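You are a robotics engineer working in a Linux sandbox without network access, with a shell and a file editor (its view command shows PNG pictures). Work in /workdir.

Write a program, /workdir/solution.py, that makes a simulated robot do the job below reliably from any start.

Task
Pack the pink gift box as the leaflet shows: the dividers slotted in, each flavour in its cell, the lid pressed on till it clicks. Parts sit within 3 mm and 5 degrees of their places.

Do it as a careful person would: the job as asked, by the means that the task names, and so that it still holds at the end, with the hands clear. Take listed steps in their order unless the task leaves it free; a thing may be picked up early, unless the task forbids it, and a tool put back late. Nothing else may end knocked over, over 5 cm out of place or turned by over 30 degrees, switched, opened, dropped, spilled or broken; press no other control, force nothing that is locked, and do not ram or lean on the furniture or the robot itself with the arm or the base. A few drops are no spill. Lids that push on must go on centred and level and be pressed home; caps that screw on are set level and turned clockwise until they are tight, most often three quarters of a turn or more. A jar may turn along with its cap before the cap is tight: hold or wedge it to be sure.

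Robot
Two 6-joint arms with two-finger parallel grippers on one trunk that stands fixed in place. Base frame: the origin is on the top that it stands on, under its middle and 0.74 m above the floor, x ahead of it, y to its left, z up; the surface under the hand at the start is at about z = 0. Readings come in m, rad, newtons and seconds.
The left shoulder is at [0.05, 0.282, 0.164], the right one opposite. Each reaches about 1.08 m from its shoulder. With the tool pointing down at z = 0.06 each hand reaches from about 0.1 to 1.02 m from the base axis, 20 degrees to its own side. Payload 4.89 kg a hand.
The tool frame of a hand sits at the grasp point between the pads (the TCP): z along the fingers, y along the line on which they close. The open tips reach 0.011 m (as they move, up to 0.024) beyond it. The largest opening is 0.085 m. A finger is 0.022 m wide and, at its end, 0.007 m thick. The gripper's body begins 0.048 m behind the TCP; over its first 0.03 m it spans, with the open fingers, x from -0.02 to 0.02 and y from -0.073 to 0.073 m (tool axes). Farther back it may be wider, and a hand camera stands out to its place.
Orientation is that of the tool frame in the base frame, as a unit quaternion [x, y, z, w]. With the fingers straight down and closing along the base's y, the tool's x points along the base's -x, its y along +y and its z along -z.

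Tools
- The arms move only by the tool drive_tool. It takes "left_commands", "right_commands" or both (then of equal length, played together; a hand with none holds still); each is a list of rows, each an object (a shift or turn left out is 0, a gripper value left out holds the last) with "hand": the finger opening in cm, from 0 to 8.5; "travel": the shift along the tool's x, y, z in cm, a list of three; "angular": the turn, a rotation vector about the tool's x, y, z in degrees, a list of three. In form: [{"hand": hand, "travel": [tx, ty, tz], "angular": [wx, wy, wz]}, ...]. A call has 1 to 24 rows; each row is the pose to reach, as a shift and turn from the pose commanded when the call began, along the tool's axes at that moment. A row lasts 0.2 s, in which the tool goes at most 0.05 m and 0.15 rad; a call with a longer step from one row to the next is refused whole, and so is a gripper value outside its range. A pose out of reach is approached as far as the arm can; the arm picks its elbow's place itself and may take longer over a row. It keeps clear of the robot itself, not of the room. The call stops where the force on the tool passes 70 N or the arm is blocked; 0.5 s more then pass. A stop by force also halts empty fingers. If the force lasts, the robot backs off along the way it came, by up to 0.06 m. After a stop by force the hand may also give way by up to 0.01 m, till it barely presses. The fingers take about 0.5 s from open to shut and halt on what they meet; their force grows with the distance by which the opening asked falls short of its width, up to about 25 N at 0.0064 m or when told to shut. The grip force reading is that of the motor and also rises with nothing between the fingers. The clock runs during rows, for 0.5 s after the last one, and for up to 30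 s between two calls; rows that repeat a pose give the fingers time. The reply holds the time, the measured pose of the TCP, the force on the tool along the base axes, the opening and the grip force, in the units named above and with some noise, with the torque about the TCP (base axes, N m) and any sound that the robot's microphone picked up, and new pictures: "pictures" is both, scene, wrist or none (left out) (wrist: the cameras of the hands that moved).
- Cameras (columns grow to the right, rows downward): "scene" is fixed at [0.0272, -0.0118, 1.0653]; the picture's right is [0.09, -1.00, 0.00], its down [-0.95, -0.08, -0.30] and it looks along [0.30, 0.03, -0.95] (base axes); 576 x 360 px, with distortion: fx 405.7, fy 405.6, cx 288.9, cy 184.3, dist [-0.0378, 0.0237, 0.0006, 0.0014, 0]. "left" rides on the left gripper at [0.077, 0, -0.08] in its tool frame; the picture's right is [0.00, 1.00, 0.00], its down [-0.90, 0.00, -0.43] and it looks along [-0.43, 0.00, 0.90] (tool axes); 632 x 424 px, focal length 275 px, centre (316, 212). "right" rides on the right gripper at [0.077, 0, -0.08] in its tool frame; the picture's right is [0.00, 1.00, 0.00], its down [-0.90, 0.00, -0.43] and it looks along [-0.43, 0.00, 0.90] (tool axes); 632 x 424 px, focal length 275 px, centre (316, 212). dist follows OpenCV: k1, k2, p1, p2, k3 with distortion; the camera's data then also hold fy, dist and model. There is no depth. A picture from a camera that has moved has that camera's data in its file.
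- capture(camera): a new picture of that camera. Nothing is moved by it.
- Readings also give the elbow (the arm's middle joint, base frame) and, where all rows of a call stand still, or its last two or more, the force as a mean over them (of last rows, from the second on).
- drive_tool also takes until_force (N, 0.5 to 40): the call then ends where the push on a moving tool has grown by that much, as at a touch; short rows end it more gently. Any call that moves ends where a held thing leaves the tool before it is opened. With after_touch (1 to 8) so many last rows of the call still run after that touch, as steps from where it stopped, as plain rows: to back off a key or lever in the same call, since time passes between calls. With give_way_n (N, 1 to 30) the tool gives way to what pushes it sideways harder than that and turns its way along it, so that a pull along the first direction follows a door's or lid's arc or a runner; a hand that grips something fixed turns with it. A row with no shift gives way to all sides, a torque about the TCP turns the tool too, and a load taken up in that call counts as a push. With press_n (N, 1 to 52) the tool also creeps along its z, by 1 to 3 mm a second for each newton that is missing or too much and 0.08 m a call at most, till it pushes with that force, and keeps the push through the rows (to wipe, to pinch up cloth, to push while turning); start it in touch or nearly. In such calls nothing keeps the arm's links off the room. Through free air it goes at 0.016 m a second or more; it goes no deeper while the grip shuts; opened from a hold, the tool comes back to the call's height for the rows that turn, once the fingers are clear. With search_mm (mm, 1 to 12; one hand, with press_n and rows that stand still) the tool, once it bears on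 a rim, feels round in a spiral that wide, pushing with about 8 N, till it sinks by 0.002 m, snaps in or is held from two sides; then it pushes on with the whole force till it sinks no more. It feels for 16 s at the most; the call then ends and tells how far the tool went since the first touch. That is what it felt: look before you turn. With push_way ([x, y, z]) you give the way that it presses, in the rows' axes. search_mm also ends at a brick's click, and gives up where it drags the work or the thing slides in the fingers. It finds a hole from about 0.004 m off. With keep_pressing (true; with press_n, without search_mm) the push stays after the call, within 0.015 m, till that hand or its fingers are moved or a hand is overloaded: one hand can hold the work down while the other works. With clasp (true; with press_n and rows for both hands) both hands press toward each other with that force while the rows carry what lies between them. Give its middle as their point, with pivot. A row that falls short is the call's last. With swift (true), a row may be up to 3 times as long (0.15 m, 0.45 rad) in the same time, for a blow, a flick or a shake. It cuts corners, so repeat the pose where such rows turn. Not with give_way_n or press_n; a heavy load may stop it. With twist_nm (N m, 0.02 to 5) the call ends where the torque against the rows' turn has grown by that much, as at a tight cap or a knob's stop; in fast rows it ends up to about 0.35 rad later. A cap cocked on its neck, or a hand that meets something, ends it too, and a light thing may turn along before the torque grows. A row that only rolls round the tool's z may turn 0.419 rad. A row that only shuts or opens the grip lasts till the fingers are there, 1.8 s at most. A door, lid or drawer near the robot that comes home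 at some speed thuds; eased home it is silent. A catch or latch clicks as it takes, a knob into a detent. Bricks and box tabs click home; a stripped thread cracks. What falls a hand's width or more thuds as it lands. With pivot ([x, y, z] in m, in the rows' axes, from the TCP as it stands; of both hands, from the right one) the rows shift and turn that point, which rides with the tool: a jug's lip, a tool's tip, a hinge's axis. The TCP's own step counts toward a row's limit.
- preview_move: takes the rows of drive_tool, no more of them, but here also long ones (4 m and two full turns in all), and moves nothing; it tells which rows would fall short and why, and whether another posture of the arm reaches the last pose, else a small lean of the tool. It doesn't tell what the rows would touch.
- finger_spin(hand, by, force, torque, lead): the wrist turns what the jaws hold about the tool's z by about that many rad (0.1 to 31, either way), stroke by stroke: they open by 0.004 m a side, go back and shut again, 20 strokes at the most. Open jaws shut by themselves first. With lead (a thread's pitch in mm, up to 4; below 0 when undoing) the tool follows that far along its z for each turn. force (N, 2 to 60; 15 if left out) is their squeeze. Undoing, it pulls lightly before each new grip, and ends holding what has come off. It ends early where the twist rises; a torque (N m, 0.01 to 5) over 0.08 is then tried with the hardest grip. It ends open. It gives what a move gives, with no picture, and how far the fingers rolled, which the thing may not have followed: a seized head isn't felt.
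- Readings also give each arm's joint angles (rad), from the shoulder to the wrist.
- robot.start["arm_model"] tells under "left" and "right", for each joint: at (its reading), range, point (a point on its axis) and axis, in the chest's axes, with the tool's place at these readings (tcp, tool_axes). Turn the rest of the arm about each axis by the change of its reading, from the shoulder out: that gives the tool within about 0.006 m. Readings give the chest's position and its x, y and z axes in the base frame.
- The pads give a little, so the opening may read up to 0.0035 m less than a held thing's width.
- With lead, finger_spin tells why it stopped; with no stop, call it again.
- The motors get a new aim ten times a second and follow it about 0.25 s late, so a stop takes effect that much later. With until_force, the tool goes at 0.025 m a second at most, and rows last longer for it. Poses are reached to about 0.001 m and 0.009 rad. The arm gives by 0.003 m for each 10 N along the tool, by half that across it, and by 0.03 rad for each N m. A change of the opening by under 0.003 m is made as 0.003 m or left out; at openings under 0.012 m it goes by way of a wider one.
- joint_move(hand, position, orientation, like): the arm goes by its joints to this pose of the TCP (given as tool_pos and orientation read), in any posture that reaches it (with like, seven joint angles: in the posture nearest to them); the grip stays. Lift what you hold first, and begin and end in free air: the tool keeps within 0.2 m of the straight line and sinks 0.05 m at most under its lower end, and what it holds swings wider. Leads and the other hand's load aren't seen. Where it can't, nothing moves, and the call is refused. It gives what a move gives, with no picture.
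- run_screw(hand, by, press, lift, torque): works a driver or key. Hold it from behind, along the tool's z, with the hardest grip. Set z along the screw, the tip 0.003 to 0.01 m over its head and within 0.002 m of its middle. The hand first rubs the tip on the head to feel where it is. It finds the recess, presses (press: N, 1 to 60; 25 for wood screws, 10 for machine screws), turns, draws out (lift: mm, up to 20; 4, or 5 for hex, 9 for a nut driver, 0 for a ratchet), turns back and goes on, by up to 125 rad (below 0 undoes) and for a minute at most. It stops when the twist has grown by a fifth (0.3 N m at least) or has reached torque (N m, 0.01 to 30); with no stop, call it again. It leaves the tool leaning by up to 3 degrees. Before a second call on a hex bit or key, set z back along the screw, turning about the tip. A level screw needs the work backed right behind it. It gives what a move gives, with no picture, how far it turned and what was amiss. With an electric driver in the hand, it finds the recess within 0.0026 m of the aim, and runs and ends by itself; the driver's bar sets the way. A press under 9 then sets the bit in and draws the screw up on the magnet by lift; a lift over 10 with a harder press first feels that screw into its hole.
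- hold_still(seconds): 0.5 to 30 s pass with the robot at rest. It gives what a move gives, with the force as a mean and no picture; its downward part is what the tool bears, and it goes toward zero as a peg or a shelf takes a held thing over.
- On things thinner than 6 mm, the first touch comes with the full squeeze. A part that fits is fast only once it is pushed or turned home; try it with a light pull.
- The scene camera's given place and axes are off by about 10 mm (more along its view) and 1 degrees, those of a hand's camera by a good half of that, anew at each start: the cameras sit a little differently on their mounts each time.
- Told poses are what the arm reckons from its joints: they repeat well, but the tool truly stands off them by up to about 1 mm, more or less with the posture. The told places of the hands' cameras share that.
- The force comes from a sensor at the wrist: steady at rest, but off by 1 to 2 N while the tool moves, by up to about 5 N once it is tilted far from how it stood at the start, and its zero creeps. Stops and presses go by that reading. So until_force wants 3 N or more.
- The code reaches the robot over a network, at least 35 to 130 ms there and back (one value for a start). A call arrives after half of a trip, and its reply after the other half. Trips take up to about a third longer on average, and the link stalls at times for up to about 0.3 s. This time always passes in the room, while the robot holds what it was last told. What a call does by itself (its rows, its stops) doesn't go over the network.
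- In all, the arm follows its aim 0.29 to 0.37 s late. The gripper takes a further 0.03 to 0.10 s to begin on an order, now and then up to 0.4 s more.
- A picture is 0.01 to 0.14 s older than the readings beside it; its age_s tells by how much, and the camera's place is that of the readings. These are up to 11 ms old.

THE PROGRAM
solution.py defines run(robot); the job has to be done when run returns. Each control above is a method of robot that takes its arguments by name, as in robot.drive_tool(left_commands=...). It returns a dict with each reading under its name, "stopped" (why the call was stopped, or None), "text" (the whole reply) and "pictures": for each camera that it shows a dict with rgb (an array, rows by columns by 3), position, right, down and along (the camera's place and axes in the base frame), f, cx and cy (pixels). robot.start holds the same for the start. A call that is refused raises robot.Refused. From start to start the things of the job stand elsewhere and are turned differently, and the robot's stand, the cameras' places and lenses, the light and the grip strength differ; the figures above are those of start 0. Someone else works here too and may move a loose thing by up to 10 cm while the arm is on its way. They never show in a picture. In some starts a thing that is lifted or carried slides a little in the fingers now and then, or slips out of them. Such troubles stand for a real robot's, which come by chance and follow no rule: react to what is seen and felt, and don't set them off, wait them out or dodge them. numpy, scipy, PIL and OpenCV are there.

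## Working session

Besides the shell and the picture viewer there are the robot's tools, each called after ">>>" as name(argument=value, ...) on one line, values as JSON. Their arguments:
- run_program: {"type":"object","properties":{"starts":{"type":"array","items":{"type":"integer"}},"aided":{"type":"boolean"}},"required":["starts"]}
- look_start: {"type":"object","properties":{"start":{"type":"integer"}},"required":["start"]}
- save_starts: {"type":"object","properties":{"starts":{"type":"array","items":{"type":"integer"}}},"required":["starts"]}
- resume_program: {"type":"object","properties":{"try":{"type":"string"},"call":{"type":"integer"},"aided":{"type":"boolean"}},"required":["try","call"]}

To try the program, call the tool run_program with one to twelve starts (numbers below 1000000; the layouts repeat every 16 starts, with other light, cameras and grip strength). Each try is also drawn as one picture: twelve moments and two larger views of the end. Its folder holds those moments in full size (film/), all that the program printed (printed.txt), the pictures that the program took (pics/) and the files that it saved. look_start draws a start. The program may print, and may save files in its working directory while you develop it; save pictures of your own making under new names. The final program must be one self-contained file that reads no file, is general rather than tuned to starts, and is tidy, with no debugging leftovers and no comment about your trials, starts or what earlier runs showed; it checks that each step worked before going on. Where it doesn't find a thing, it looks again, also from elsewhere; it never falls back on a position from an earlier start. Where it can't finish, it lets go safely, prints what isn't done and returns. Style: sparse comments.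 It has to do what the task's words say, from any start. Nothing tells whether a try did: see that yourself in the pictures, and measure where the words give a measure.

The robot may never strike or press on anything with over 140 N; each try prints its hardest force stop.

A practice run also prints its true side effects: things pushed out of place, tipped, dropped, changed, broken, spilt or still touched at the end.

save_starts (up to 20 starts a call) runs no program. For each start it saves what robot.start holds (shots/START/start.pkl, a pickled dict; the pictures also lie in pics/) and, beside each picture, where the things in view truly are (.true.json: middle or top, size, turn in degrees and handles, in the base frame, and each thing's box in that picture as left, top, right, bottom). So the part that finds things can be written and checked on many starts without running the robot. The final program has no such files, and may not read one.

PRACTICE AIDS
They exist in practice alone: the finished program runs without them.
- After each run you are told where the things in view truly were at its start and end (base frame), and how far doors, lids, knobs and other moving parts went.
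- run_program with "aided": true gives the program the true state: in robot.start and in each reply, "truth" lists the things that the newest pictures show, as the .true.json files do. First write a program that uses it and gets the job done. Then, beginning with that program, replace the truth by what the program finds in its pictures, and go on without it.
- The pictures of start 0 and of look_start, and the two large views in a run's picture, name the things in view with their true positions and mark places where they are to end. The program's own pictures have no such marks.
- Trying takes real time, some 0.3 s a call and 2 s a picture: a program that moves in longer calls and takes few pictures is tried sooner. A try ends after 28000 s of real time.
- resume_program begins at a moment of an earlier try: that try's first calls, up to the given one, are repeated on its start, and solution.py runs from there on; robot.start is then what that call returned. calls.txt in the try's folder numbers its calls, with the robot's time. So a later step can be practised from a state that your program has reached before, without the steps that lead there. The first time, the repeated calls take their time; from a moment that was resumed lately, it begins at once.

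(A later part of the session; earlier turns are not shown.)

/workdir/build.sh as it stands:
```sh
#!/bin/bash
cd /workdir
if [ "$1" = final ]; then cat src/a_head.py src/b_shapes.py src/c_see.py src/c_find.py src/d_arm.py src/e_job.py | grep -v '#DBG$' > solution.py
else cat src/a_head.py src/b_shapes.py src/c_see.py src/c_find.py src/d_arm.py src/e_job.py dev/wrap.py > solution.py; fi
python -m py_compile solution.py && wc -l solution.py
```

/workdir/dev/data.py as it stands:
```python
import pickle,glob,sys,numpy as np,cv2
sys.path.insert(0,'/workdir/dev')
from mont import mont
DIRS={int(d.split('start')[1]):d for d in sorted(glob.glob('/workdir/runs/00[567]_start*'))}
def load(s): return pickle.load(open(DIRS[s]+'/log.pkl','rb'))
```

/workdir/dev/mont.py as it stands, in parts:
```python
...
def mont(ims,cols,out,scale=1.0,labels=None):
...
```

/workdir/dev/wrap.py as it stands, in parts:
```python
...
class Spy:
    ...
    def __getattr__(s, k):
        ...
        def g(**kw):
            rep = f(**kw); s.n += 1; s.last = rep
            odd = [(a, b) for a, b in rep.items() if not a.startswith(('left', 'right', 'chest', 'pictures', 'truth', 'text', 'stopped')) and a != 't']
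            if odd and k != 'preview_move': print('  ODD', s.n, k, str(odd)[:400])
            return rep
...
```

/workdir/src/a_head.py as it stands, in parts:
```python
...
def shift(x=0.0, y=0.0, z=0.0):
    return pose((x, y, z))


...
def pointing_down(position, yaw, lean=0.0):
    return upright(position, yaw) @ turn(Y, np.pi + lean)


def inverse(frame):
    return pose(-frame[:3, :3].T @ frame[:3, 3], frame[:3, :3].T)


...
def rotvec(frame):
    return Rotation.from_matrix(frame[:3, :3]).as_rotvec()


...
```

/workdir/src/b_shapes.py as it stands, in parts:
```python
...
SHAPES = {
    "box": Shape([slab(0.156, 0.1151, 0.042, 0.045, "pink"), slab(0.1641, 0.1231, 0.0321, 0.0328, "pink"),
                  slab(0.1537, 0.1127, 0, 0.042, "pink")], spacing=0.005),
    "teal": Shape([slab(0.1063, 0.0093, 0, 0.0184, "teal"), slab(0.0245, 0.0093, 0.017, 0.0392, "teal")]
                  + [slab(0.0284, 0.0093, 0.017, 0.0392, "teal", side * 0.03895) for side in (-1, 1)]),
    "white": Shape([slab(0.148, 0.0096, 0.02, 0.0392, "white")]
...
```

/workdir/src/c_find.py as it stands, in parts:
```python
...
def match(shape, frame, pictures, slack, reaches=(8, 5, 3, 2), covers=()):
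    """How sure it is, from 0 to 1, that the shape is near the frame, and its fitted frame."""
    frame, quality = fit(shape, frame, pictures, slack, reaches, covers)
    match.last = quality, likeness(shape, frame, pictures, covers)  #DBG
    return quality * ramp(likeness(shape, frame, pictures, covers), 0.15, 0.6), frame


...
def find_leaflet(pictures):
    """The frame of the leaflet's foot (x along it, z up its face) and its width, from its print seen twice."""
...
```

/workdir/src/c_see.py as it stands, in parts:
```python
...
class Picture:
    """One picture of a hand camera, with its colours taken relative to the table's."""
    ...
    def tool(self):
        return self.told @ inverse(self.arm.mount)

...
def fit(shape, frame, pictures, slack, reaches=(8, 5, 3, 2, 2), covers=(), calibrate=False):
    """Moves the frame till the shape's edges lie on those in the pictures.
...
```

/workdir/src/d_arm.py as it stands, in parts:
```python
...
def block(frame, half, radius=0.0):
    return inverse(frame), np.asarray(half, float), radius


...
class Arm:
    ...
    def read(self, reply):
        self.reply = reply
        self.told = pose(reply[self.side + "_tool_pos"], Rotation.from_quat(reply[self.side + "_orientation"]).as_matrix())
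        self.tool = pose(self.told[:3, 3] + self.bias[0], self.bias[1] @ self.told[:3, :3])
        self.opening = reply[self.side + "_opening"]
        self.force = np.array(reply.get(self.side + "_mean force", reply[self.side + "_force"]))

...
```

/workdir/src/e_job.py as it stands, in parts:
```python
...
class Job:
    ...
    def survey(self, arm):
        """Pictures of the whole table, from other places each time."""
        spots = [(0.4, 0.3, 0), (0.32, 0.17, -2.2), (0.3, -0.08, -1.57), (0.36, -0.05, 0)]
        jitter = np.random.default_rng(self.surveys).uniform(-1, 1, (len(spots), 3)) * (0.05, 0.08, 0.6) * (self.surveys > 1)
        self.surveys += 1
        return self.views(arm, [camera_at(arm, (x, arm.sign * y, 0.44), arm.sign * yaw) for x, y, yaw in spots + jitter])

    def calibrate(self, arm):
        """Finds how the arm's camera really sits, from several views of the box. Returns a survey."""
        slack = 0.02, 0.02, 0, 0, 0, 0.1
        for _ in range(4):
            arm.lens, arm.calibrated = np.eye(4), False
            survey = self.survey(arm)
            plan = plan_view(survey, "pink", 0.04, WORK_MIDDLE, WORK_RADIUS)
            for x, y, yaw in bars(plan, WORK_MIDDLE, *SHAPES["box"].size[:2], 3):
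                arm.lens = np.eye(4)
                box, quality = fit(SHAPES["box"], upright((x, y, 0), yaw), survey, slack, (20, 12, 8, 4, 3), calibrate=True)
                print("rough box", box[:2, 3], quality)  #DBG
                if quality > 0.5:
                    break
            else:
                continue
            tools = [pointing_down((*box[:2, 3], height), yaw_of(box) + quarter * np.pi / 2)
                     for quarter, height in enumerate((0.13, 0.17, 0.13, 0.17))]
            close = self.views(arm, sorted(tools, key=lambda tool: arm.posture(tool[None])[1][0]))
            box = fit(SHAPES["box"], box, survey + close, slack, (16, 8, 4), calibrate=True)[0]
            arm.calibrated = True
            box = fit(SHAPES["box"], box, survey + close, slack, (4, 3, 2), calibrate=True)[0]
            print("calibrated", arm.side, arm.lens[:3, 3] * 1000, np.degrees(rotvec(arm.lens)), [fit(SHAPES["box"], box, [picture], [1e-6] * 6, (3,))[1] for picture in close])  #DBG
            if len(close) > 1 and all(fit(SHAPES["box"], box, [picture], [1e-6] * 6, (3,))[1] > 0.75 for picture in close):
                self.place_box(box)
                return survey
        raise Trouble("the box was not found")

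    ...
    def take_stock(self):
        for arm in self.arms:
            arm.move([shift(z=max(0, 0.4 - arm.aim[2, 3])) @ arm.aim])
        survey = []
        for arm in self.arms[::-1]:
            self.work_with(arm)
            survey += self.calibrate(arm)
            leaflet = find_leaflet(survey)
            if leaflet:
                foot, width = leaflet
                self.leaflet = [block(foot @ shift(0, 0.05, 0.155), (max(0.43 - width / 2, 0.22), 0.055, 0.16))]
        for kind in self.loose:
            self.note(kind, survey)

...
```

>>> run_program(starts=[11,8], aided=true)

```text
start 11: the program ran to its end; ended at 72 s after 61 calls; force stops 0; side effects: none; picture: runs/010_start11/film.png
truly, at the start (base frame, m): pink gift box middle [0.369, 0.019, 0.023], turned 173.0 degrees; short teal divider middle [0.193, -0.057, 0.02], turned 83.0 degrees; long white divider middle [0.425, -0.124, 0.02], turned 157.0 degrees; long white divider middle [0.094, -0.145, 0.02], turned -100.0 degrees; pandan filled cracker middle [0.299, 0.281, 0.039], turned -69.0 degrees; vanilla filled cracker middle [0.353, 0.301, 0.039], turned -69.0 degrees; chocolate filled cracker middle [0.245, 0.26, 0.039], turned -69.0 degrees; pandan filled cracker middle [0.333, 0.191, 0.039], turned -69.0 degrees; vanilla filled cracker middle [0.387, 0.211, 0.039], turned -69.0 degrees; chocolate filled cracker middle [0.279, 0.17, 0.039], turned -69.0 degrees; clear gift box lid middle [0.512, -0.34, 0.032], turned -11.0 degrees; gift box leaflet middle [0.62, -0.033, 0.133], turned -89.0 degrees; cracker rack middle [0.316, 0.236, 0.012], turned -69.0 degrees; divider rack middle [0.275, -0.245, 0.01], turned -90.0 degrees; drink middle [0.395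, -0.465, 0.02], turned -90.0 degrees
truly, at the end (base frame, m): pink gift box middle [0.369, 0.019, 0.023], turned 173.0 degrees; long white divider middle [0.425, -0.124, 0.02], turned 157.0 degrees; long white divider middle [0.094, -0.145, 0.02], turned -100.0 degrees; chocolate filled cracker middle [0.245, 0.26, 0.039], turned -69.0 degrees; pandan filled cracker middle [0.333, 0.191, 0.039], turned -69.0 degrees; vanilla filled cracker middle [0.387, 0.211, 0.039], turned -69.0 degrees; chocolate filled cracker middle [0.279, 0.17, 0.039], turned -69.0 degrees; clear gift box lid middle [0.512, -0.34, 0.032], turned -11.0 degrees; snack box tuck flap middle [0.379, -0.74, 0.248], turned to 0.0 degrees (shut 90.0, open 0.0); gift box leaflet middle [0.62, -0.033, 0.133], turned -89.0 degrees; cracker rack middle [0.316, 0.236, 0.012], turned -69.0 degrees; snack box lid middle [0.379, -0.74, 0.143], turned to 0.0 degrees (shut 90.0, open 0.0); divider rack middle [0.275, -0.245, 0.01], turned -90.0 degrees; snack box right lid wing middle [0.379, -0.865, 0.146], turned to 0.0 degrees (shut 90.0, open 0.0); snack box back wall middle [0.379, -0.74, 0.036], turned to 90.0 degrees (shut 90.0, open 0.0); snack box right wall top middle [0.305, -0.844, 0.071], turned to 90.0 degrees (shut 90.0, open 0.0)
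truly, parts that move: snack box tuck flap turns from 90 (shut) to 0 (open) degrees: 0 at the start, 0 to 0 on the way, 0 at the end; snack box lid turns from 90 (shut) to 0 (open) degrees: 0 at the start, 0 to 0 on the way, 0 at the end; snack box right lid wing turns from 90 (shut) to 0 (open) degrees: 0 at the start, 0 to 0 on the way, 0 at the end; snack box back wall turns from 90 (shut) to 0 (open) degrees: 90 at the start, 90 to 90 on the way, 90 at the end; snack box right wall top turns from 90 (shut) to 0 (open) degrees: 90 at the start, 90 to 90 on the way, 90 at the end
    raise Trouble("the box was not found")
<run_path>.Trouble: the box was not found
END cpu 4 real 58

start 8: the program ran to its end; ended at 57 s after 49 calls; force stops 0; side effects: none; picture: runs/010_start8/film.png
truly, at the start (base frame, m): pink gift box middle [0.416, 0.01, 0.023], turned -8.0 degrees; short teal divider middle [0.191, 0.035, 0.02], turned -65.0 degrees; long white divider middle [0.28, -0.03, 0.02], turned -78.0 degrees; pandan filled cracker middle [0.236, 0.276, 0.039], turned -67.0 degrees; vanilla filled cracker middle [0.29, 0.299, 0.039], turned -67.0 degrees; chocolate filled cracker middle [0.183, 0.254, 0.039], turned -67.0 degrees; pandan filled cracker middle [0.274, 0.188, 0.039], turned -67.0 degrees; vanilla filled cracker middle [0.327, 0.211, 0.039], turned -67.0 degrees; chocolate filled cracker middle [0.22, 0.165, 0.039], turned -67.0 degrees; clear gift box lid middle [0.43, -0.27, 0.032], turned -83.0 degrees; gift box leaflet middle [0.624, -0.02, 0.133], turned -90.0 degrees
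truly, at the end (base frame, m): pink gift box middle [0.416, 0.01, 0.023], turned -8.0 degrees; short teal divider middle [0.191, 0.035, 0.02], turned -65.0 degrees; long white divider middle [0.28, -0.03, 0.02], turned -78.0 degrees; long white divider middle [0.194, -0.121, 0.025], turned -77.0 degrees; pandan filled cracker middle [0.236, 0.276, 0.039], turned -67.0 degrees; vanilla filled cracker middle [0.29, 0.299, 0.039], turned -67.0 degrees; chocolate filled cracker middle [0.183, 0.254, 0.039], turned -67.0 degrees; pandan filled cracker middle [0.274, 0.188, 0.039], turned -67.0 degrees; vanilla filled cracker middle [0.327, 0.211, 0.039], turned -67.0 degrees; chocolate filled cracker middle [0.22, 0.165, 0.039], turned -67.0 degrees; clear gift box lid middle [0.43, -0.27, 0.032], turned -83.0 degrees; snack box tuck flap middle [0.379, -0.74, 0.248], turned to 0.0 degrees (shut 90.0, open 0.0); snack box lid middle [0.379, -0.74, 0.143], turned to 0.0 degrees (shut 90.0, open 0.0); snack box right lid wing middle [0.379, -0.865, 0.146], turned to 0.0 degrees (shut 90.0, open 0.0); snack box left lid wing middle [0.379, -0.615, 0.146], turned to 0.0 degrees (shut 90.0, open 0.0); gift box leaflet middle [0.624, -0.02, 0.133], turned -90.0 degrees
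truly, parts that move: snack box tuck flap turns from 90 (shut) to 0 (open) degrees: 0 at the start, 0 to 0 on the way, 0 at the end; snack box lid turns from 90 (shut) to 0 (open) degrees: 0 at the start, 0 to 0 on the way, 0 at the end; snack box right lid wing turns from 90 (shut) to 0 (open) degrees: 0 at the start, 0 to 0 on the way, 0 at the end; snack box left lid wing turns from 90 (shut) to 0 (open) degrees: 0 at the start, 0 to 0 on the way, 0 at the end; snack box back wall turns from 90 (shut) to 0 (open) degrees: 90 at the start, 90 to 90 on the way, 90 at the end; snack box right wall top turns from 90 (shut) to 0 (open) degrees: 90 at the start, 90 to 90 on the way, 90 at the end
    raise Trouble("the box was not found")
<run_path>.Trouble: the box was not found
END cpu 4 real 46
```

```bash
cd /workdir && head -30 runs/010_start11/out.txt
```

```text
  ODD 7 capture [('taken', '')]
  [pic 0 call 7 views]
  ODD 10 capture [('taken', '')]
  [pic 1 call 10 views]
  ODD 13 capture [('taken', '')]
  [pic 2 call 13 views]
  ODD 16 capture [('taken', '')]
  [pic 3 call 16 views]
rough box [0.37 0.02] 0.9987746073461538
  ODD 19 capture [('taken', '')]
  [pic 4 call 19 views]
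calibrated left [-2.08 -3.85  2.56] [ 0.   -0.78 -0.14] [0.9987617306259785]
  ODD 22 capture [('taken', '')]
  [pic 5 call 22 views]
  ODD 25 capture [('taken', '')]
  [pic 6 call 25 views]
  ODD 28 capture [('taken', '')]
  [pic 7 call 28 views]
  ODD 31 capture [('taken', '')]
  [pic 8 call 31 views]
rough box [0.37 0.02] 0.9994478255832857
  ODD 34 capture [('taken', '')]
  [pic 9 call 34 views]
calibrated left [-2.22 -4.12  2.62] [-0.01 -0.78 -0.05] [0.9971195969745813]
  ODD 37 capture [('taken', '')]
  [pic 10 call 37 views]
  ODD 40 capture [('taken', '')]
  [pic 11 call 40 views]
  ODD 43 capture [('taken', '')]
  [pic 12 call 43 views]
```

```bash
cd /workdir && python - <<'EOF'
s=open('src/e_job.py').read()
s=s.replace('''    def calibrate(self, arm):
        """Finds how the arm's camera really sits, from several views of the box. Returns a survey."""''','''    def calibrate(self, arm, earlier):
        """Finds how the arm's camera really sits, from several views of the box. Returns a survey."""''')
s=s.replace('''                continue
            tools = [pointing_down((*box''','''                continue
            leaflet = find_leaflet(earlier + survey)
            print("leaflet", leaflet and (leaflet[0][:3, 3], leaflet[1]), find_leaflet.last)  #DBG
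            if leaflet:
                foot, width = leaflet
                self.leaflet = [block(foot @ shift(0, 0.05, 0.155), (max(0.43 - width / 2, 0.22), 0.055, 0.16))]
            tools = [pointing_down((*box''')
s=s.replace('''            survey += self.calibrate(arm)
            leaflet = find_leaflet(survey)
            if leaflet:
                foot, width = leaflet
                self.leaflet = [block(foot @ shift(0, 0.05, 0.155), (max(0.43 - width / 2, 0.22), 0.055, 0.16))]
''','''            survey += self.calibrate(arm, survey)
''')
open('src/e_job.py','w').write(s)
s=open('dev/wrap.py').read()
s=s.replace("'stopped'))","'stopped', 'taken'))")
open('dev/wrap.py','w').write(s)
EOF
./build.sh
```

```text
1162 solution.py
```

>>> run_program(starts=[11], aided=true)

```text
start 11: the program ran to its end; ended at 506 s after 369 calls; force stops 0; side effects: none; picture: runs/011_start11/film.png
truly, at the start (base frame, m): pink gift box middle [0.369, 0.019, 0.023], turned 173.0 degrees; short teal divider middle [0.193, -0.057, 0.02], turned 83.0 degrees; long white divider middle [0.425, -0.124, 0.02], turned 157.0 degrees; long white divider middle [0.094, -0.145, 0.02], turned -100.0 degrees; pandan filled cracker middle [0.299, 0.281, 0.039], turned -69.0 degrees; vanilla filled cracker middle [0.353, 0.301, 0.039], turned -69.0 degrees; chocolate filled cracker middle [0.245, 0.26, 0.039], turned -69.0 degrees; pandan filled cracker middle [0.333, 0.191, 0.039], turned -69.0 degrees; vanilla filled cracker middle [0.387, 0.211, 0.039], turned -69.0 degrees; chocolate filled cracker middle [0.279, 0.17, 0.039], turned -69.0 degrees; clear gift box lid middle [0.512, -0.34, 0.032], turned -11.0 degrees; gift box leaflet middle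 [0.62, -0.033, 0.133], turned -89.0 degrees; cracker rack middle [0.316, 0.236, 0.012], turned -69.0 degrees; divider rack middle [0.275, -0.245, 0.01], turned -90.0 degrees; drink middle [0.395, -0.465, 0.02], turned -90.0 degrees
truly, at the end (base frame, m): pink gift box middle [0.369, 0.019, 0.023], turned 173.0 degrees; short teal divider middle [0.369, 0.019, 0.024], turned 83.0 degrees; long white divider middle [0.367, 0.001, 0.024], turned 173.0 degrees; long white divider middle [0.372, 0.038, 0.024], turned 173.0 degrees; pandan filled cracker middle [0.408, 0.014, 0.035], turned -6.0 degrees; vanilla filled cracker middle [0.335, 0.06, 0.035], turned -7.0 degrees; chocolate filled cracker middle [0.245, 0.26, 0.039], turned -69.0 degrees; pandan filled cracker middle [0.325, -0.012, 0.035], turned -6.0 degrees; vanilla filled cracker middle [0.387, 0.21, 0.039], turned -69.0 degrees; chocolate filled cracker middle [0.279, 0.17, 0.039], turned -69.0 degrees; clear gift box lid middle [0.512, -0.34, 0.032], turned -11.0 degrees; cracker rack middle [0.316, 0.236, 0.012], turned -69.0 degrees; gift box leaflet middle [0.62, -0.033, 0.133], turned -89.0 degrees
truly, parts that move: snack box left lid wing turns from 90 (shut) to 0 (open) degrees: 0 at the start, 0 to 0 on the way, 0 at the end
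    raise Trouble("the hand was stopped on its way")
<run_path>.Trouble: the hand was stopped on its way
END cpu 24 real 459
```

```bash
cd /workdir && grep -v '\[pic' runs/011_start11/out.txt | cut -c1-230
```

```text
rough box [0.37 0.02] 0.9973460082242767
leaflet (array([ 0.52, -0.06,  0.  ]), 0.18215035179506783) (61, 28, 109)
calibrated left [-2.   -3.97  2.79] [ 0.02 -0.78 -0.07] [1.0, 0.9972818409958191, 0.9949960591675296, 0.9963648453664616]
rough box [0.37 0.02] 0.9809347358680719
leaflet (array([ 0.52, -0.01, -0.  ]), 0.34062361613430003) (309, 170, 602)
calibrated right [8.7  0.91 1.36] [-0.26  0.05  0.03] [1.0, 1.0, 1.0, 0.9730459654061803]
noted teal [(0.58, [0.193, -0.057, 0.0], '')]
noted white [(0.92, [0.426, -0.125, 0.0], ''), (0.71, [0.093, -0.145, -0.0], ''), (0.47, [-0.063, 0.191, 0.002], ''), (0.43, [-0.048, 0.257, 0.0], ''), (0.39, [0.104, -0.15, 0.004], 'lying'), (0.34, [0.734, 0.568, 0.004], 'lying')
noted lid [(0.92, [0.511, -0.34, 0.0], '')]
noted pandan [(0.68, [0.3, 0.278, 0.009], ''), (0.61, [0.333, 0.191, 0.007], '')]
noted vanilla [(0.68, [0.354, 0.299, 0.008], ''), (0.67, [0.387, 0.211, 0.008], '')]
noted chocolate [(0.74, [0.278, 0.171, 0.01], ''), (0.52, [0.245, 0.261, 0.009], '')]
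== teal
close teal right 0.9 [0.84 0.85] [ 0.55 -1.97 -0.35] [0.02 0.43 0.21]
gripped 0.0101 24.5 [ 0.19 -0.07  0.63]
held [0.98 0.72] [-1.14 -0.16  0.25] [0.01 0.84 0.21]
box [1. 1.] [-0.06  0.15] -0.08447173275693487
settle 0.001143879282413766 0.010210795067085266
held [0.98 0.69] [-0.12 -0.04  0.23] [ 0.    0.08 -0.17]
box [0.97 1.  ] [ 0.05 -0.32] 0.1452881200666454
settle 0.000615858210526409 0.0020545995962322774
   lower 0.0390 [-0.32 -0.41  0.07] [-0.34  0.16  0.01] [-0.11  0.2  -0.47] [-0.02, -0.06, 0.02] True
   lower 0.0350 [-0.22 -0.71  0.67] [-0.34  0.16  0.01] [ 0.13 -0.07  0.61] [0.05, 0.02, 0.0] True
   lower 0.0170 [-0.12 -0.31  0.87] [-0.34  0.16  0.01] [-0.3  -0.26  0.28] [0.03, -0.03, 0.02] True
   lower 0.0030 [0.08 0.09 0.47] [-0.34  0.16  0.01] [ 0.5  -0.45 -0.01] [0.04, 0.08, 0.01] True
   lower 0.0005 [ 0.18 -0.01  0.67] [-0.34  0.16  0.01] [ 0.48 -0.29  0.22] [0.0, 0.05, 0.01] True
STOP stopped in row 4 (right hand): the force on the tool changed by as much as was asked; the commanded pose now lies on the row's line, as far along as the tool got []
   lower -0.0020 [0.28 0.09 3.07] [-0.5   0.17  0.01] [ 0.3 -0.5  0.8] [0.04, 0.06, 0.0] False
box [0.99 0.91] [0.11 0.49] -0.15172196058515325
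seated teal [0.96 0.92] [ 0.6  -0.25  0.89] [0.01 0.03 0.05]
== white
close white right 0.9 [0.98 1.  ] [-1.67 -0.13  2.64] [-0.01  0.96 -0.05]
gripped 0.0101 25.3 [-0.28 -0.06  0.37]
held [0.59 0.9 ] [ 0.44  0.36 -0.49] [-0.02 -0.97 -0.11]
box [0.99 0.86] [0.28 0.33] 0.033191611542807434
settle 0.0003447911568313954 0.006746718423399599
held [0.57 0.89] [ 0.03 -0.03  0.07] [ 0.   -0.06 -0.05]
box [1.  0.9] [-0.24 -0.06] 0.027403959109385683
settle 0.00048217861153902086 0.007593087054490005
STOP stopped in row 7 (right hand): the force on the tool changed by as much as was asked; the commanded pose now lies on the row's line, as far along as the tool got []
   lower 0.0390 [-0.09  0.28  3.1 ] [-0.01  0.44  0.05] [ 0.8 -0.1  0.5] [0.02, -0.03, 0.02] False
settle 0.0003612260600920135 0.0063566470311479046
held [0.57 0.9 ] [-0.   -0.    0.02] [ 0.   -0.02 -0.  ]
box [1.   0.89] [ 0.21 -0.11] 0.03739085980060555
settle 0.0006356591306358341 0.0026959349342248816
STOP stopped in row 8 (right hand): the force on the tool changed by as much as was asked; the commanded pose now lies on the row's line, as far along as the tool got []
   lower 0.0390 [-0.32  0.39  3.12] [ 0.02  0.72 -0.04] [-0.1  0.   0.2] [0.01, -0.05, 0.01] False
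settle 0.0006276238162596598 0.004953257709081361
held [0.54 0.89] [ 0.21 -0.04  0.03] [ 0.   -0.44 -0.01]
box [1.   0.89] [-0.09  0.15] -0.013352884796071144
settle 0.00044001767540598235 0.0040327139823676614
STOP stopped in row 7 (right hand): the force on the tool changed by as much as was asked; the commanded pose now lies on the row's line, as far along as the tool got []
   lower 0.0390 [0.16 0.12 4.15] [-0.28  0.2   0.13] [0.2 0.2 1.1] [-0.04, 0.03, 0.02] False
settle 0.0005036046979117622 0.003842607867896595
held [0.53 0.89] [ 0.02 -0.    0.01] [ 0.   -0.04 -0.01]
box [1.   0.91] [-0.29 -0.02] -0.03616472111363515
settle 0.0012600664580425859 0.009201552662663658
   lower 0.0390 [-0.39 -0.39  0.26] [-0.03 -0.22  0.09] [-0.47 -0.38  0.16] [0.07, -0.07, 0.0] True
   lower 0.0350 [ 0.41 -0.49 -0.14] [-0.03 -0.22  0.09] [-0.34 -0.77  0.13] [0.1, -0.09, 0.02] True
   lower 0.0170 [ 0.31 -0.29  0.06] [-0.03 -0.22  0.09] [-0.57 -0.05  0.28] [0.03, -0.1, 0.01] True
   lower 0.0030 [ 0.41 -0.49 -0.44] [-0.03 -0.22  0.09] [-0.29 -0.46 -0.01] [0.07, -0.04, 0.01] True
STOP stopped in row 4 (right hand): the force on the tool changed by as much as was asked; the commanded pose now lies on the row's line, as far along as the tool got []
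   lower 0.0005 [ 0.41 -0.39  1.66] [-0.    0.13  0.09] [-0.4 -0.4  0.2] [0.08, -0.08, 0.01] False
box [1.   0.72] [ 0.41 -0.44] 0.10110983384753987
seated white [0.97 1.  ] [ 0.97 -0.1   2.79] [ 0.02 -1.03 -0.06]
== white
close white right 0.9 [0.69 0.96] [-0.31 -1.95  0.88] [-0.    0.72 -0.79]
gripped 0.0101 24.8 [-0.55 -0.74  1.02]
held [0.73 0.89] [-0.15 -0.7   1.05] [ 0.04 -0.3  -0.01]
box [0.99 0.79] [-0.47 -0.42] -0.04361167219009589
settle 0.0010868116586276223 0.0021687848119866736
held [0.74 0.89] [-0.06  0.03 -0.02] [ 0.    0.04 -0.  ]
box [0.99 0.86] [0.23 0.41] 0.08182595599108472
settle 0.0007254025257931678 0.0028611418246260404
   lower 0.0390 [-0.41  0.44  0.99] [ 0.16 -0.55 -0.06] [-0.97 -0.76  0.35] [0.13, -0.12, 0.03] True
STOP stopped in row 4 (right hand): the force on the tool changed by as much as was asked; the commanded pose now lies on the row's line, as far along as the tool got []
   lower 0.0350 [-0.71  0.44  3.69] [ 0.17 -0.43 -0.06] [-0.1 -0.8 -0.2] [0.12, -0.01, 0.02] False
settle 0.0007120989067341966 0.006051937722357489
held [0.76 0.89] [-0.01  0.02 -0.02] [ 0.   -0.02 -0.  ]
box [1.   0.84] [ 0.09 -0.09] -0.09362749709879321
settle 0.0002000216864180441 0.007082867908789953
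STOP stopped in row 8 (right hand): the force on the tool changed by as much as was asked; the commanded pose now lies on the row's line, as far along as the tool got []
   lower 0.0390 [-0.13  0.17  1.42] [-0.28 -0.56 -0.16] [-0.2 -1.1 -0.2] [0.2, 0.05, 0.03] False
settle 0.0007196230628600171 0.0035213174627910164
held [0.73 0.89] [ 0.02 -0.03  0.07] [ 0.   -0.12 -0.1 ]
box [0.98 0.85] [ 0.   -0.15] -0.0866585109487133
settle 0.00026455817891159027 0.004762499185861926
STOP stopped in row 8 (right hand): the force on the tool changed by as much as was asked; the commanded pose now lies on the row's line, as far along as the tool got []
   lower 0.0390 [-1.01  0.75  2.02] [-0.21 -0.16 -0.28] [-0.3 -0.5  0.7] [0.08, 0.0, 0.0] False
settle 0.0003698544946253255 0.004762499185861926
held [0.8  0.89] [ 0.02 -0.03 -0.13] [0.   0.08 0.02]
box [1.   0.85] [-0.11  0.32] 0.18814484665066525
settle 0.0006243265028411442 0.0065640293175036
STOP stopped in row 9 (right hand): the force on the tool changed by as much as was asked; the commanded pose now lies on the row's line, as far along as the tool got []
   lower 0.0390 [0.15 0.33 1.4 ] [ 0.16  0.11 -0.15] [ 0.2 -0.9  0.4] [0.11, -0.03, 0.03] False
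settle 0.0004460951996835734 0.004291165299087206
held [0.77 0.89] [ 0.    0.01 -0.02] [ 0.   -0.05  0.03]
box [1.   0.84] [ 0.06 -0.28] -0.0641855171609757
settle 0.0006694631886496887 0.00556290995226403
   lower 0.0390 [-0.26 -0.33 -0.14] [-0.12 -0.17 -0.1 ] [-0.28 -0.52  0.68] [0.08, -0.05, 0.01] True
   lower 0.0350 [-0.16 -0.33  0.76] [-0.01 -0.18 -0.1 ] [-0.01 -0.47  0.09] [0.09, 0.0, 0.01] True
   lower 0.0170 [-0.46 -0.13  0.26] [-0.12 -0.17 -0.1 ] [-0.62 -0.42 -0.1 ] [0.07, -0.07, 0.02] True
   lower 0.0030 [-0.26 -0.03  0.06] [-0.12 -0.17 -0.1 ] [-0.39 -0.48  0.21] [0.06, -0.06, 0.03] True
   lower 0.0005 [-0.46 -0.03  0.46] [-0.   -0.06 -0.1 ] [ 0.36 -0.34  0.31] [0.02, 0.07, 0.01] True
STOP stopped in row 4 (right hand): the force on the tool changed by as much as was asked; the commanded pose now lies on the row's line, as far along as the tool got []
   lower -0.0020 [-0.36  0.07  2.86] [-0.12 -0.06 -0.1 ] [ 0.3 -0.4  1.1] [0.05, 0.11, 0.01] False
box [1.   0.64] [0.21 0.23] 0.005785507231644326
seated white [0.96 1.  ] [-1.1   0.6   3.25] [-0.03  1.33 -0.18]
== pandan
close pandan right 2.65 [0.86 0.87] [-0.81 -1.87  0.04] [ 0.01 -0.01 -0.46]
gripped 0.0213 12.0 [-0.31 -0.57  0.82]
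held [0.68 0.86] [ 1.54 -0.87 -3.07] [0.03 1.44 0.09]
box [1.   0.75] [ 0.22 -0.08] -0.011874198524842419
held [0.47 0.85] [-0.92  0.32  0.83] [ 0.02 -0.22 -0.28]
box [1.   0.75] [0.04 0.15] -0.028184486554749838
settle 0.0008828821731401735 0.005658328741212383
held [0.76 0.87] [ 1.31 -0.43 -3.68] [-0.03  1.61  0.32]
box [0.8  0.78] [-0.25  0.17] -0.05491654000412578
settle 0.0006795281728309591 0.007967983578149321
held [0.75 0.87] [ 0.32 -0.06 -0.63] [-0.02 -0.1  -0.05]
box [0.88 0.76] [ 0.09 -0.26] -0.0031237850143138284
settle 0.00035118012233059914 0.00466535199407119
   lower 0.0390 [ 0.92 -0.24  0.26] [0.18 0.28 0.38] [ 0.31 -0.35 -0.14] [0.04, 0.02, 0.02] True
   lower 0.0350 [ 0.92 -0.14 -0.34] [0.19 0.39 0.38] [0.36 0.08 0.15] [-0.01, 0.03, 0.01] True
   lower 0.0170 [ 0.72 -0.74 -0.14] [0.18 0.28 0.38] [ 0.45 -0.75  0.39] [0.1, 0.06, 0.0] True
   lower 0.0030 [ 0.82 -0.64  0.16] [0.18 0.28 0.38] [-0.6  -0.65 -0.2 ] [0.05, -0.08, 0.01] True
   lower 0.0005 [ 0.92 -0.54 -0.04] [0.18 0.28 0.38] [-0.02 -0.83 -0.1 ] [0.11, -0.03, 0.02] True
   lower -0.0020 [ 0.62 -0.64  0.56] [0.19 0.39 0.38] [ 0.39 -1.   -0.05] [0.12, 0.08, 0.01] True
box [0.96 0.66] [-0.74  0.14] -0.010595199262585757
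seated pandan [0.96 0.85] [ 2.37 -0.33  0.59] [0.02 2.82 1.16]
== pandan
close pandan right 2.65 [0.86 0.9 ] [-2.85 -2.49  0.25] [ 0.   -0.01  0.37]
gripped 0.0213 12.4 [ 0.05 -1.19  0.89]
held [0.7  0.85] [ 0.46 -0.37 -2.15] [ 0.08  1.46 -0.35]
box [1.   0.76] [0.25 0.24] -0.149575606213432
settle 0.0006082692786937088 0.009541977982191484
held [0.67 0.86] [-0.61 -0.02  0.16] [ 0.01  0.69 -0.15]
box [0.99 0.71] [0.42 0.01] 0.07539829830491893
settle 0.0002369781275480159 0.003927272854752402
held [0.69 0.86] [ 0.04 -0.06 -0.12] [ 0.    0.22 -0.05]
box [0.99 0.71] [-0.06 -0.14] -0.015100906921987317
settle 0.000747657170589978 0.008462529977391752
   lower 0.0390 [-0.04  0.45 -0.35] [-0.26  0.08  0.01] [ 0.3  -0.21 -0.27] [0.02, 0.04, 0.02] True
   lower 0.0350 [-0.14  0.55  0.45] [-0.26  0.08  0.01] [-0.53 -0.3   0.49] [0.02, -0.05, 0.02] True
STOP stopped in row 3 (right hand): the force on the tool changed by as much as was asked; the commanded pose now lies on the row's line, as far along as the tool got []
   lower 0.0170 [-0.14  0.55 18.45] [-0.26  0.08  0.01] [-0.5  0.   1. ] [0.01, -0.03, 0.02] False
settle 0.0008907366527431624 0.004446190002771009
held [0.72 0.86] [ 0.17 -0.01 -0.22] [-0.    0.31 -0.03]
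box [0.99 0.71] [-0.28  0.04] -0.02933142537372402
settle 0.00031291035533611157 0.005853795655202346
   lower 0.0390 [-0.05 -0.33  0.42] [0.42 0.01 0.03] [ 0.26 -0.95  0.  ] [0.14, 0.03, -0.01] True
   lower 0.0350 [ 0.15 -0.23  0.62] [0.42 0.01 0.03] [ 0.42 -0.3   0.23] [0.02, 0.06, 0.0] True
   lower 0.0170 [-0.15 -0.03  0.32] [0.42 0.01 0.03] [-0.34 -0.87 -0.2 ] [0.13, -0.04, 0.0] True
   lower 0.0030 [ 0.25  0.17 -0.28] [0.42 0.01 0.03] [ 0.11 -0.6  -0.39] [0.07, 0.03, 0.02] True
   lower 0.0005 [0.35 0.07 0.22] [0.42 0.01 0.03] [ 0.26 -0.73  0.04] [0.11, 0.0, 0.01] True
STOP stopped in row 4 (right hand): the force on the tool changed by as much as was asked; the commanded pose now lies on the row's line, as far along as the tool got []
   lower -0.0020 [0.35 0.17 0.92] [0.42 0.01 0.03] [ 0.  -1.1  1.1] [0.13, -0.01, 0.01] False
box [0.98 0.72] [0.2  0.05] -0.019403301721580907
seated pandan [0.94 0.89] [1.41 0.42 3.04] [-0.01  1.34  0.27]
== vanilla
close vanilla right 2.65 [0.85 0.83] [-1.08 -2.3  -0.71] [ 0.01  0.01 -0.16]
gripped 0.0213 13.7 [ 0.18 -0.74  0.14]
held [0.78 0.87] [ 1.4  -0.7  -2.25] [ 0.11  0.98 -0.18]
box [1.   0.72] [-0.26 -0.14] 0.20297355047384286
settle 0.0011650390238270667 0.0018646327273411042
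held [0.76 0.86] [-0.09 -0.13 -1.54] [-0.01  0.13 -0.18]
box [1.   0.72] [0.15 0.01] -0.019708506648416977
settle 0.0006674053837606008 0.003990048650059642
held [0.77 0.86] [ 0.11 -0.01  0.3 ] [0.   0.08 0.  ]
box [0.98 0.73] [-0.05  0.32] -0.032182371903589496
settle 0.0010023778655121206 0.0035279397445529153
   lower 0.0390 [-0.05 -0.14 -0.04] [ 0.07  0.09 -0.17] [-0.08  0.03 -0.59] [0.0, -0.04, 0.01] True
   lower 0.0350 [-0.15 -0.04  0.56] [ 0.07  0.09 -0.17] [-0.09 -0.55 -0.08] [0.08, -0.02, 0.01] True
   lower 0.0170 [0.05 0.16 0.46] [ 0.07  0.09 -0.17] [-0.25 -0.09 -0.14] [-0.01, -0.08, 0.02] True
   lower 0.0030 [0.25 0.36 0.36] [ 0.07  0.09 -0.17] [-0.1  -0.12 -0.25] [0.0, -0.03, 0.01] True
   lower 0.0005 [0.25 0.36 0.46] [ 0.07  0.09 -0.17] [ 0.37 -0.52 -0.3 ] [0.09, 0.05, 0.02] True
   lower -0.0020 [0.25 0.46 0.56] [ 0.07  0.09 -0.17] [-0.19 -0.42 -0.32] [0.07, -0.03, 0.01] True
box [0.98 0.72] [-0.09 -0.37] -0.015533751729629506
seated vanilla [0.9  0.94] [1.71 0.15 0.35] [-0.01  0.72 -0.34]
== vanilla
close vanilla right 2.65 [0.88 0.86] [-2.78 -2.06 -0.38] [ 0.    0.01 -0.31]
gripped 0.0213 13.4 [-0.63 -0.84  0.59]
STOP stopped in row 3 (right hand): the held thing left the tool; the commanded pose is now the measured one []
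Traceback (most recent call last):
  File "solution.py", line 1156, in run
    try: _run(Spy(robot))
         ~~~~^^^^^^^^^^^^
  File "solution.py", line 1125, in run
    job.pack(kind, place)
    ~~~~~~~~^^^^^^^^^^^^^
  File "solution.py", line 1112, in pack
    self.fetch(kind, place)
    ~~~~~~~~~~^^^^^^^^^^^^^
  File "solution.py", line 988, in fetch
    return self.pick(arm, kind, fitted, fitted @ inverse(frame) @ tool)
           ~~~~~~~~~^^^^^^^^^^^^^^^^^^^^^^^^^^^^^^^^^^^^^^^^^^^^^^^^^^^
  File "solution.py", line 1002, in pick
    arm.move([shift(z=0.025) @ tool], pace=0.25)
    ~~~~~~~~^^^^^^^^^^^^^^^^^^^^^^^^^^^^^^^^^^^^
  File "solution.py", line 721, in move
    raise Trouble("the hand was stopped on its way")
<run_path>.Trouble: the hand was stopped on its way
END cpu 24 real 459
```

```bash
cd /workdir && grep -n -A1 'pic ' runs/011_start11/out.txt | grep -A1 'line_up\|bring' | grep pic | tr -d '\n' | cut -c1-1500; cat >> dev/v.py <<'EOF'
def run_pics(d):
    L=pickle.load(open(f'/workdir/runs/{d}/log.pkl','rb')); P=[]
    for l in L:
        a=types.SimpleNamespace(mount=l['mount'],lens=l['final'][l['side']],calibrated=True,side=l['side'])
        p=Picture(a,l['pic'],l['opening']); p.raw=l['pic']['rgb']; p.log=l; p.name=l['name']; P.append(p)
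    return P
def show_fit(p,k=3,crop=None):
    """draws the last fit's found edge points for a one-picture fit"""
    im=cv2.resize(p.raw,None,fx=k,fy=k,interpolation=cv2.INTER_CUBIC)
    found,r,clear=fit.last[:3]; pts,px,nm,_=found[0]
    P=lambda q:tuple((((q+0.5)*k-0.5)*16).round().astype(int))
    for q,n,e,c in zip(px,nm,r,clear):
        cv2.circle(im,P(q+e*n),20,(0,0,255),-1,cv2.LINE_AA,4)
        if c>0.15: cv2.circle(im,P(q),16,(0,255,0) if c>0.4 else (255,255,0),-1,cv2.LINE_AA,4)
    return im[crop[2]*k:crop[3]*k,crop[0]*k:crop[1]*k] if crop else im
EOF
cd dev && cat > h1.py <<'EOF'
from v import *
P=run_pics('011_start11'); ims=[]; seen=set()
for i,p in enumerate(P):
    if p.name=='line_up':
        kind,hold=p.log['held']; key=len(p.log['packed'])
        sure,F=match(SHAPES[kind],p.tool@hold,[p],(0.004,0.001,0.003,0.005,0.05,0.01),(10,6,4,3,2))
        h=inverse(inverse(p.tool)@F); 
        print(i,kind,round(sure,2),h[:3,3]*1000,np.degrees(rotvec(inverse(pointing_down((0,0,0),np.pi*(h[0,0]>0)))@h)))
        if key not in seen and len(ims)<6: seen.add(key); ims.append(show_fit(p,3,(230,400,60,400)))
mont(ims[:4],4,'../pics/p1.png')
EOF
python h1.py
```

```text
33:  [pic 17 call 70 bring]37:  [pic 18 call 75 line_up]55:  [pic 21 call 102 bring]59:  [pic 22 call 107 line_up]66:  [pic 23 call 118 line_up]73:  [pic 24 call 129 line_up]80:  [pic 25 call 140 line_up]97:  [pic 28 call 166 bring]101:  [pic 29 call 171 line_up]109:  [pic 30 call 183 line_up]116:  [pic 31 call 194 line_up]123:  [pic 32 call 205 line_up]130:  [pic 33 call 216 line_up]148:  [pic 36 call 246 bring]151:  [pic 37 call 249 bring]155:  [pic 38 call 254 line_up]159:  [pic 39 call 259 line_up]176:  [pic 42 call 286 bring]180:  [pic 43 call 291 line_up]184:  [pic 44 call 296 line_up]193:  [pic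 45 call 309 line_up]211:  [pic 48 call 336 bring]215:  [pic 49 call 341 line_up]219:  [pic 50 call 346 line_up]
18 teal 0.98 [ 0.56  0.12 44.32] [ 0.04 -0.95 -0.1 ]
22 white 0.57 [-20.83  -0.23  45.49] [-0.12  0.87  0.05]
23 white 0.57 [-20.81  -0.23  45.48] [-0.12  0.89  0.05]
24 white 0.54 [-20.68  -0.19  45.61] [-0.11  1.33  0.05]
25 white 0.53 [-20.66  -0.19  45.62] [-0.11  1.37  0.04]
29 white 0.74 [-20.1    0.05  44.54] [-0.22  0.22  0.12]
30 white 0.76 [-20.08   0.03  44.57] [-0.22  0.24  0.11]
31 white 0.73 [-20.     0.03  44.54] [-0.22  0.36  0.01]
32 white 0.8 [-20.08   0.07  44.64] [-0.22  0.28  0.04]
33 white 0.77 [-20.04   0.07  44.68] [-0.22  0.33  0.07]
38 pandan 0.76 [-5.41  0.24 75.81] [ 0.22 -3.14 -0.45]
39 pandan 0.75 [-5.61  0.27 76.45] [ 0.2  -3.05 -0.5 ]
43 pandan 0.67 [-2.23  0.14 72.15] [ 0.17 -2.17 -0.28]
44 pandan 0.69 [-2.56  0.2  72.27] [ 0.17 -2.39 -0.33]
45 pandan 0.72 [-3.12  0.21 72.47] [ 0.17 -2.7  -0.36]
49 vanilla 0.76 [-3.03  0.23 73.76] [-0.22 -1.32 -0.21]
50 vanilla 0.77 [-3.23  0.24 73.45] [-0.21 -1.39 -0.21]
```

View /workdir/pics/p1.png

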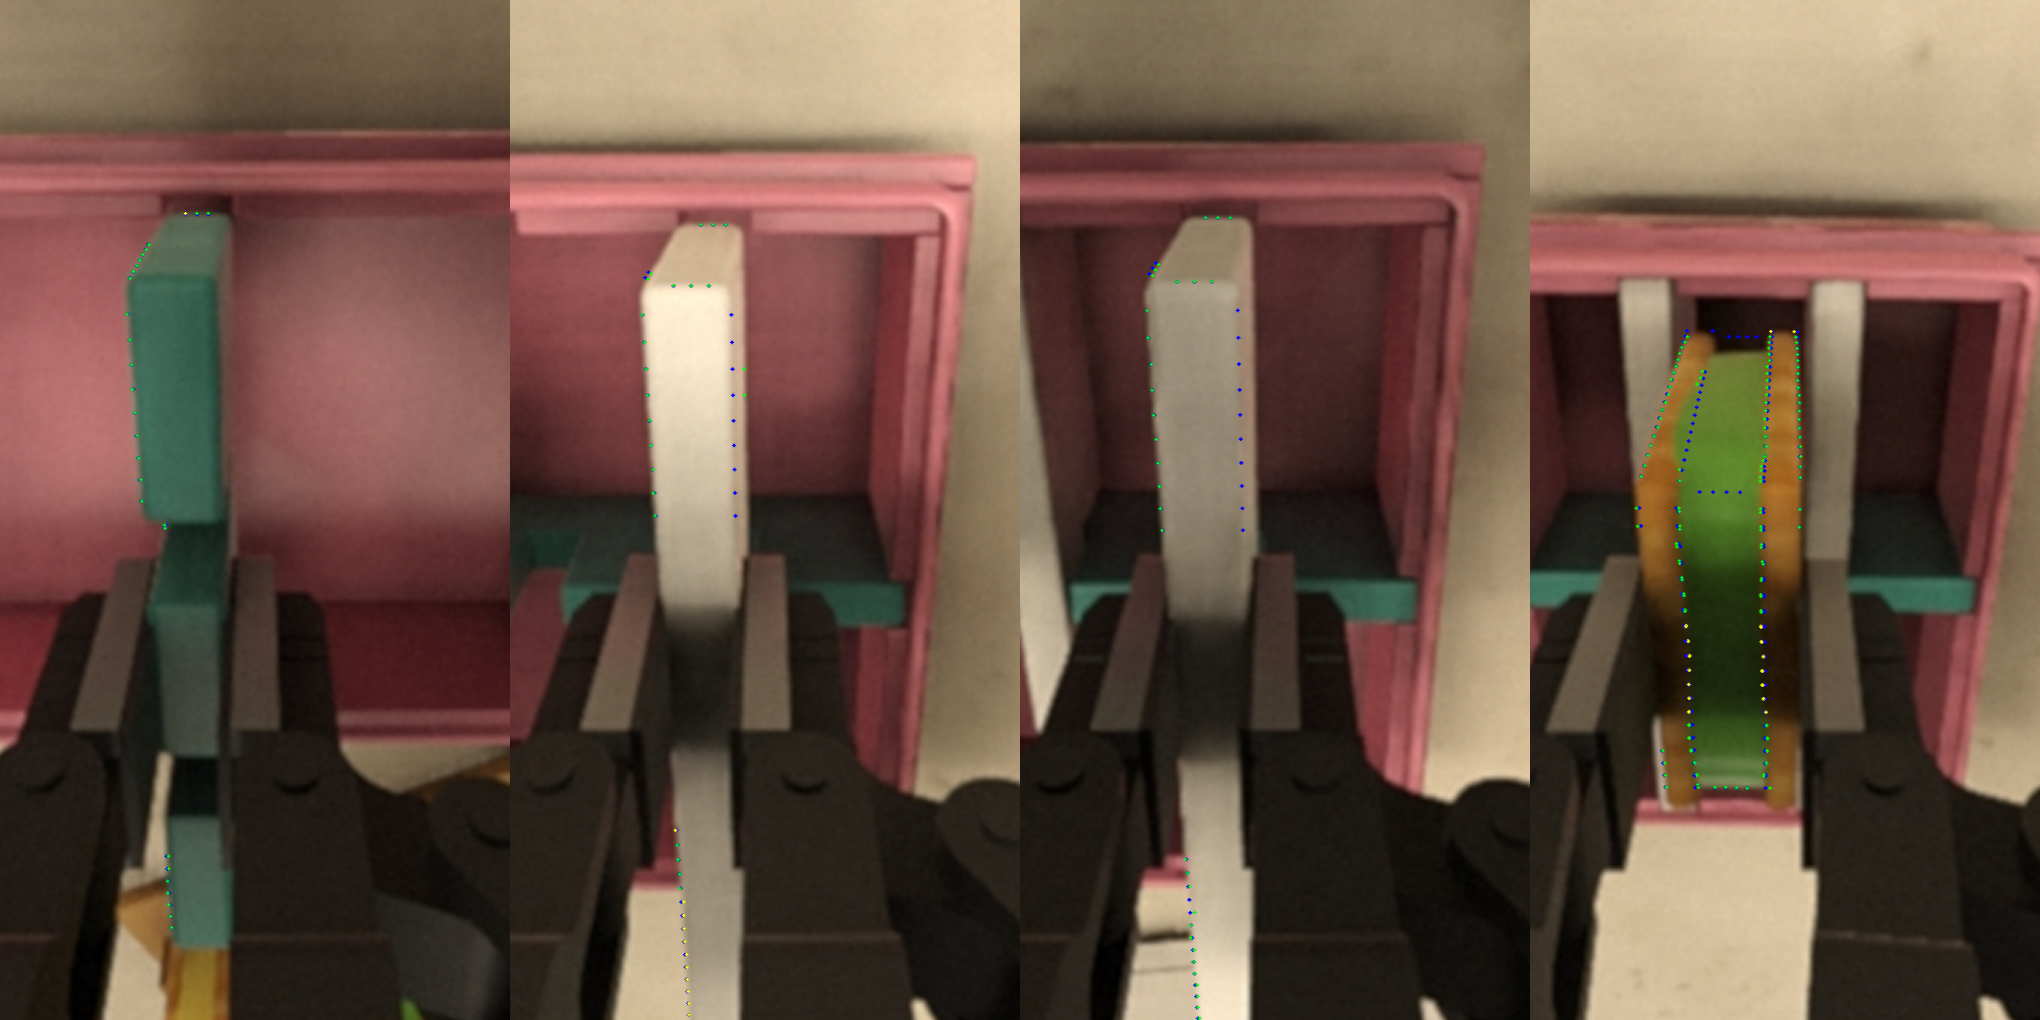

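```bash
cd /workdir
python -c "
import sys; sys.path.insert(0,'dev')
from data import *
L,T=pickle.load(open('runs/009_start11/log.pkl','rb'))
mont([L[20]['pic']['rgb'][160:360,120:320],L[43]['pic']['rgb'][200:320,140:260].repeat(5,0).repeat(5,1)[::3,::3],L[20]['pic']['rgb'][160:360,340:540]],3,'pics/p1.png',3)
"
```

```text
(no output)
```

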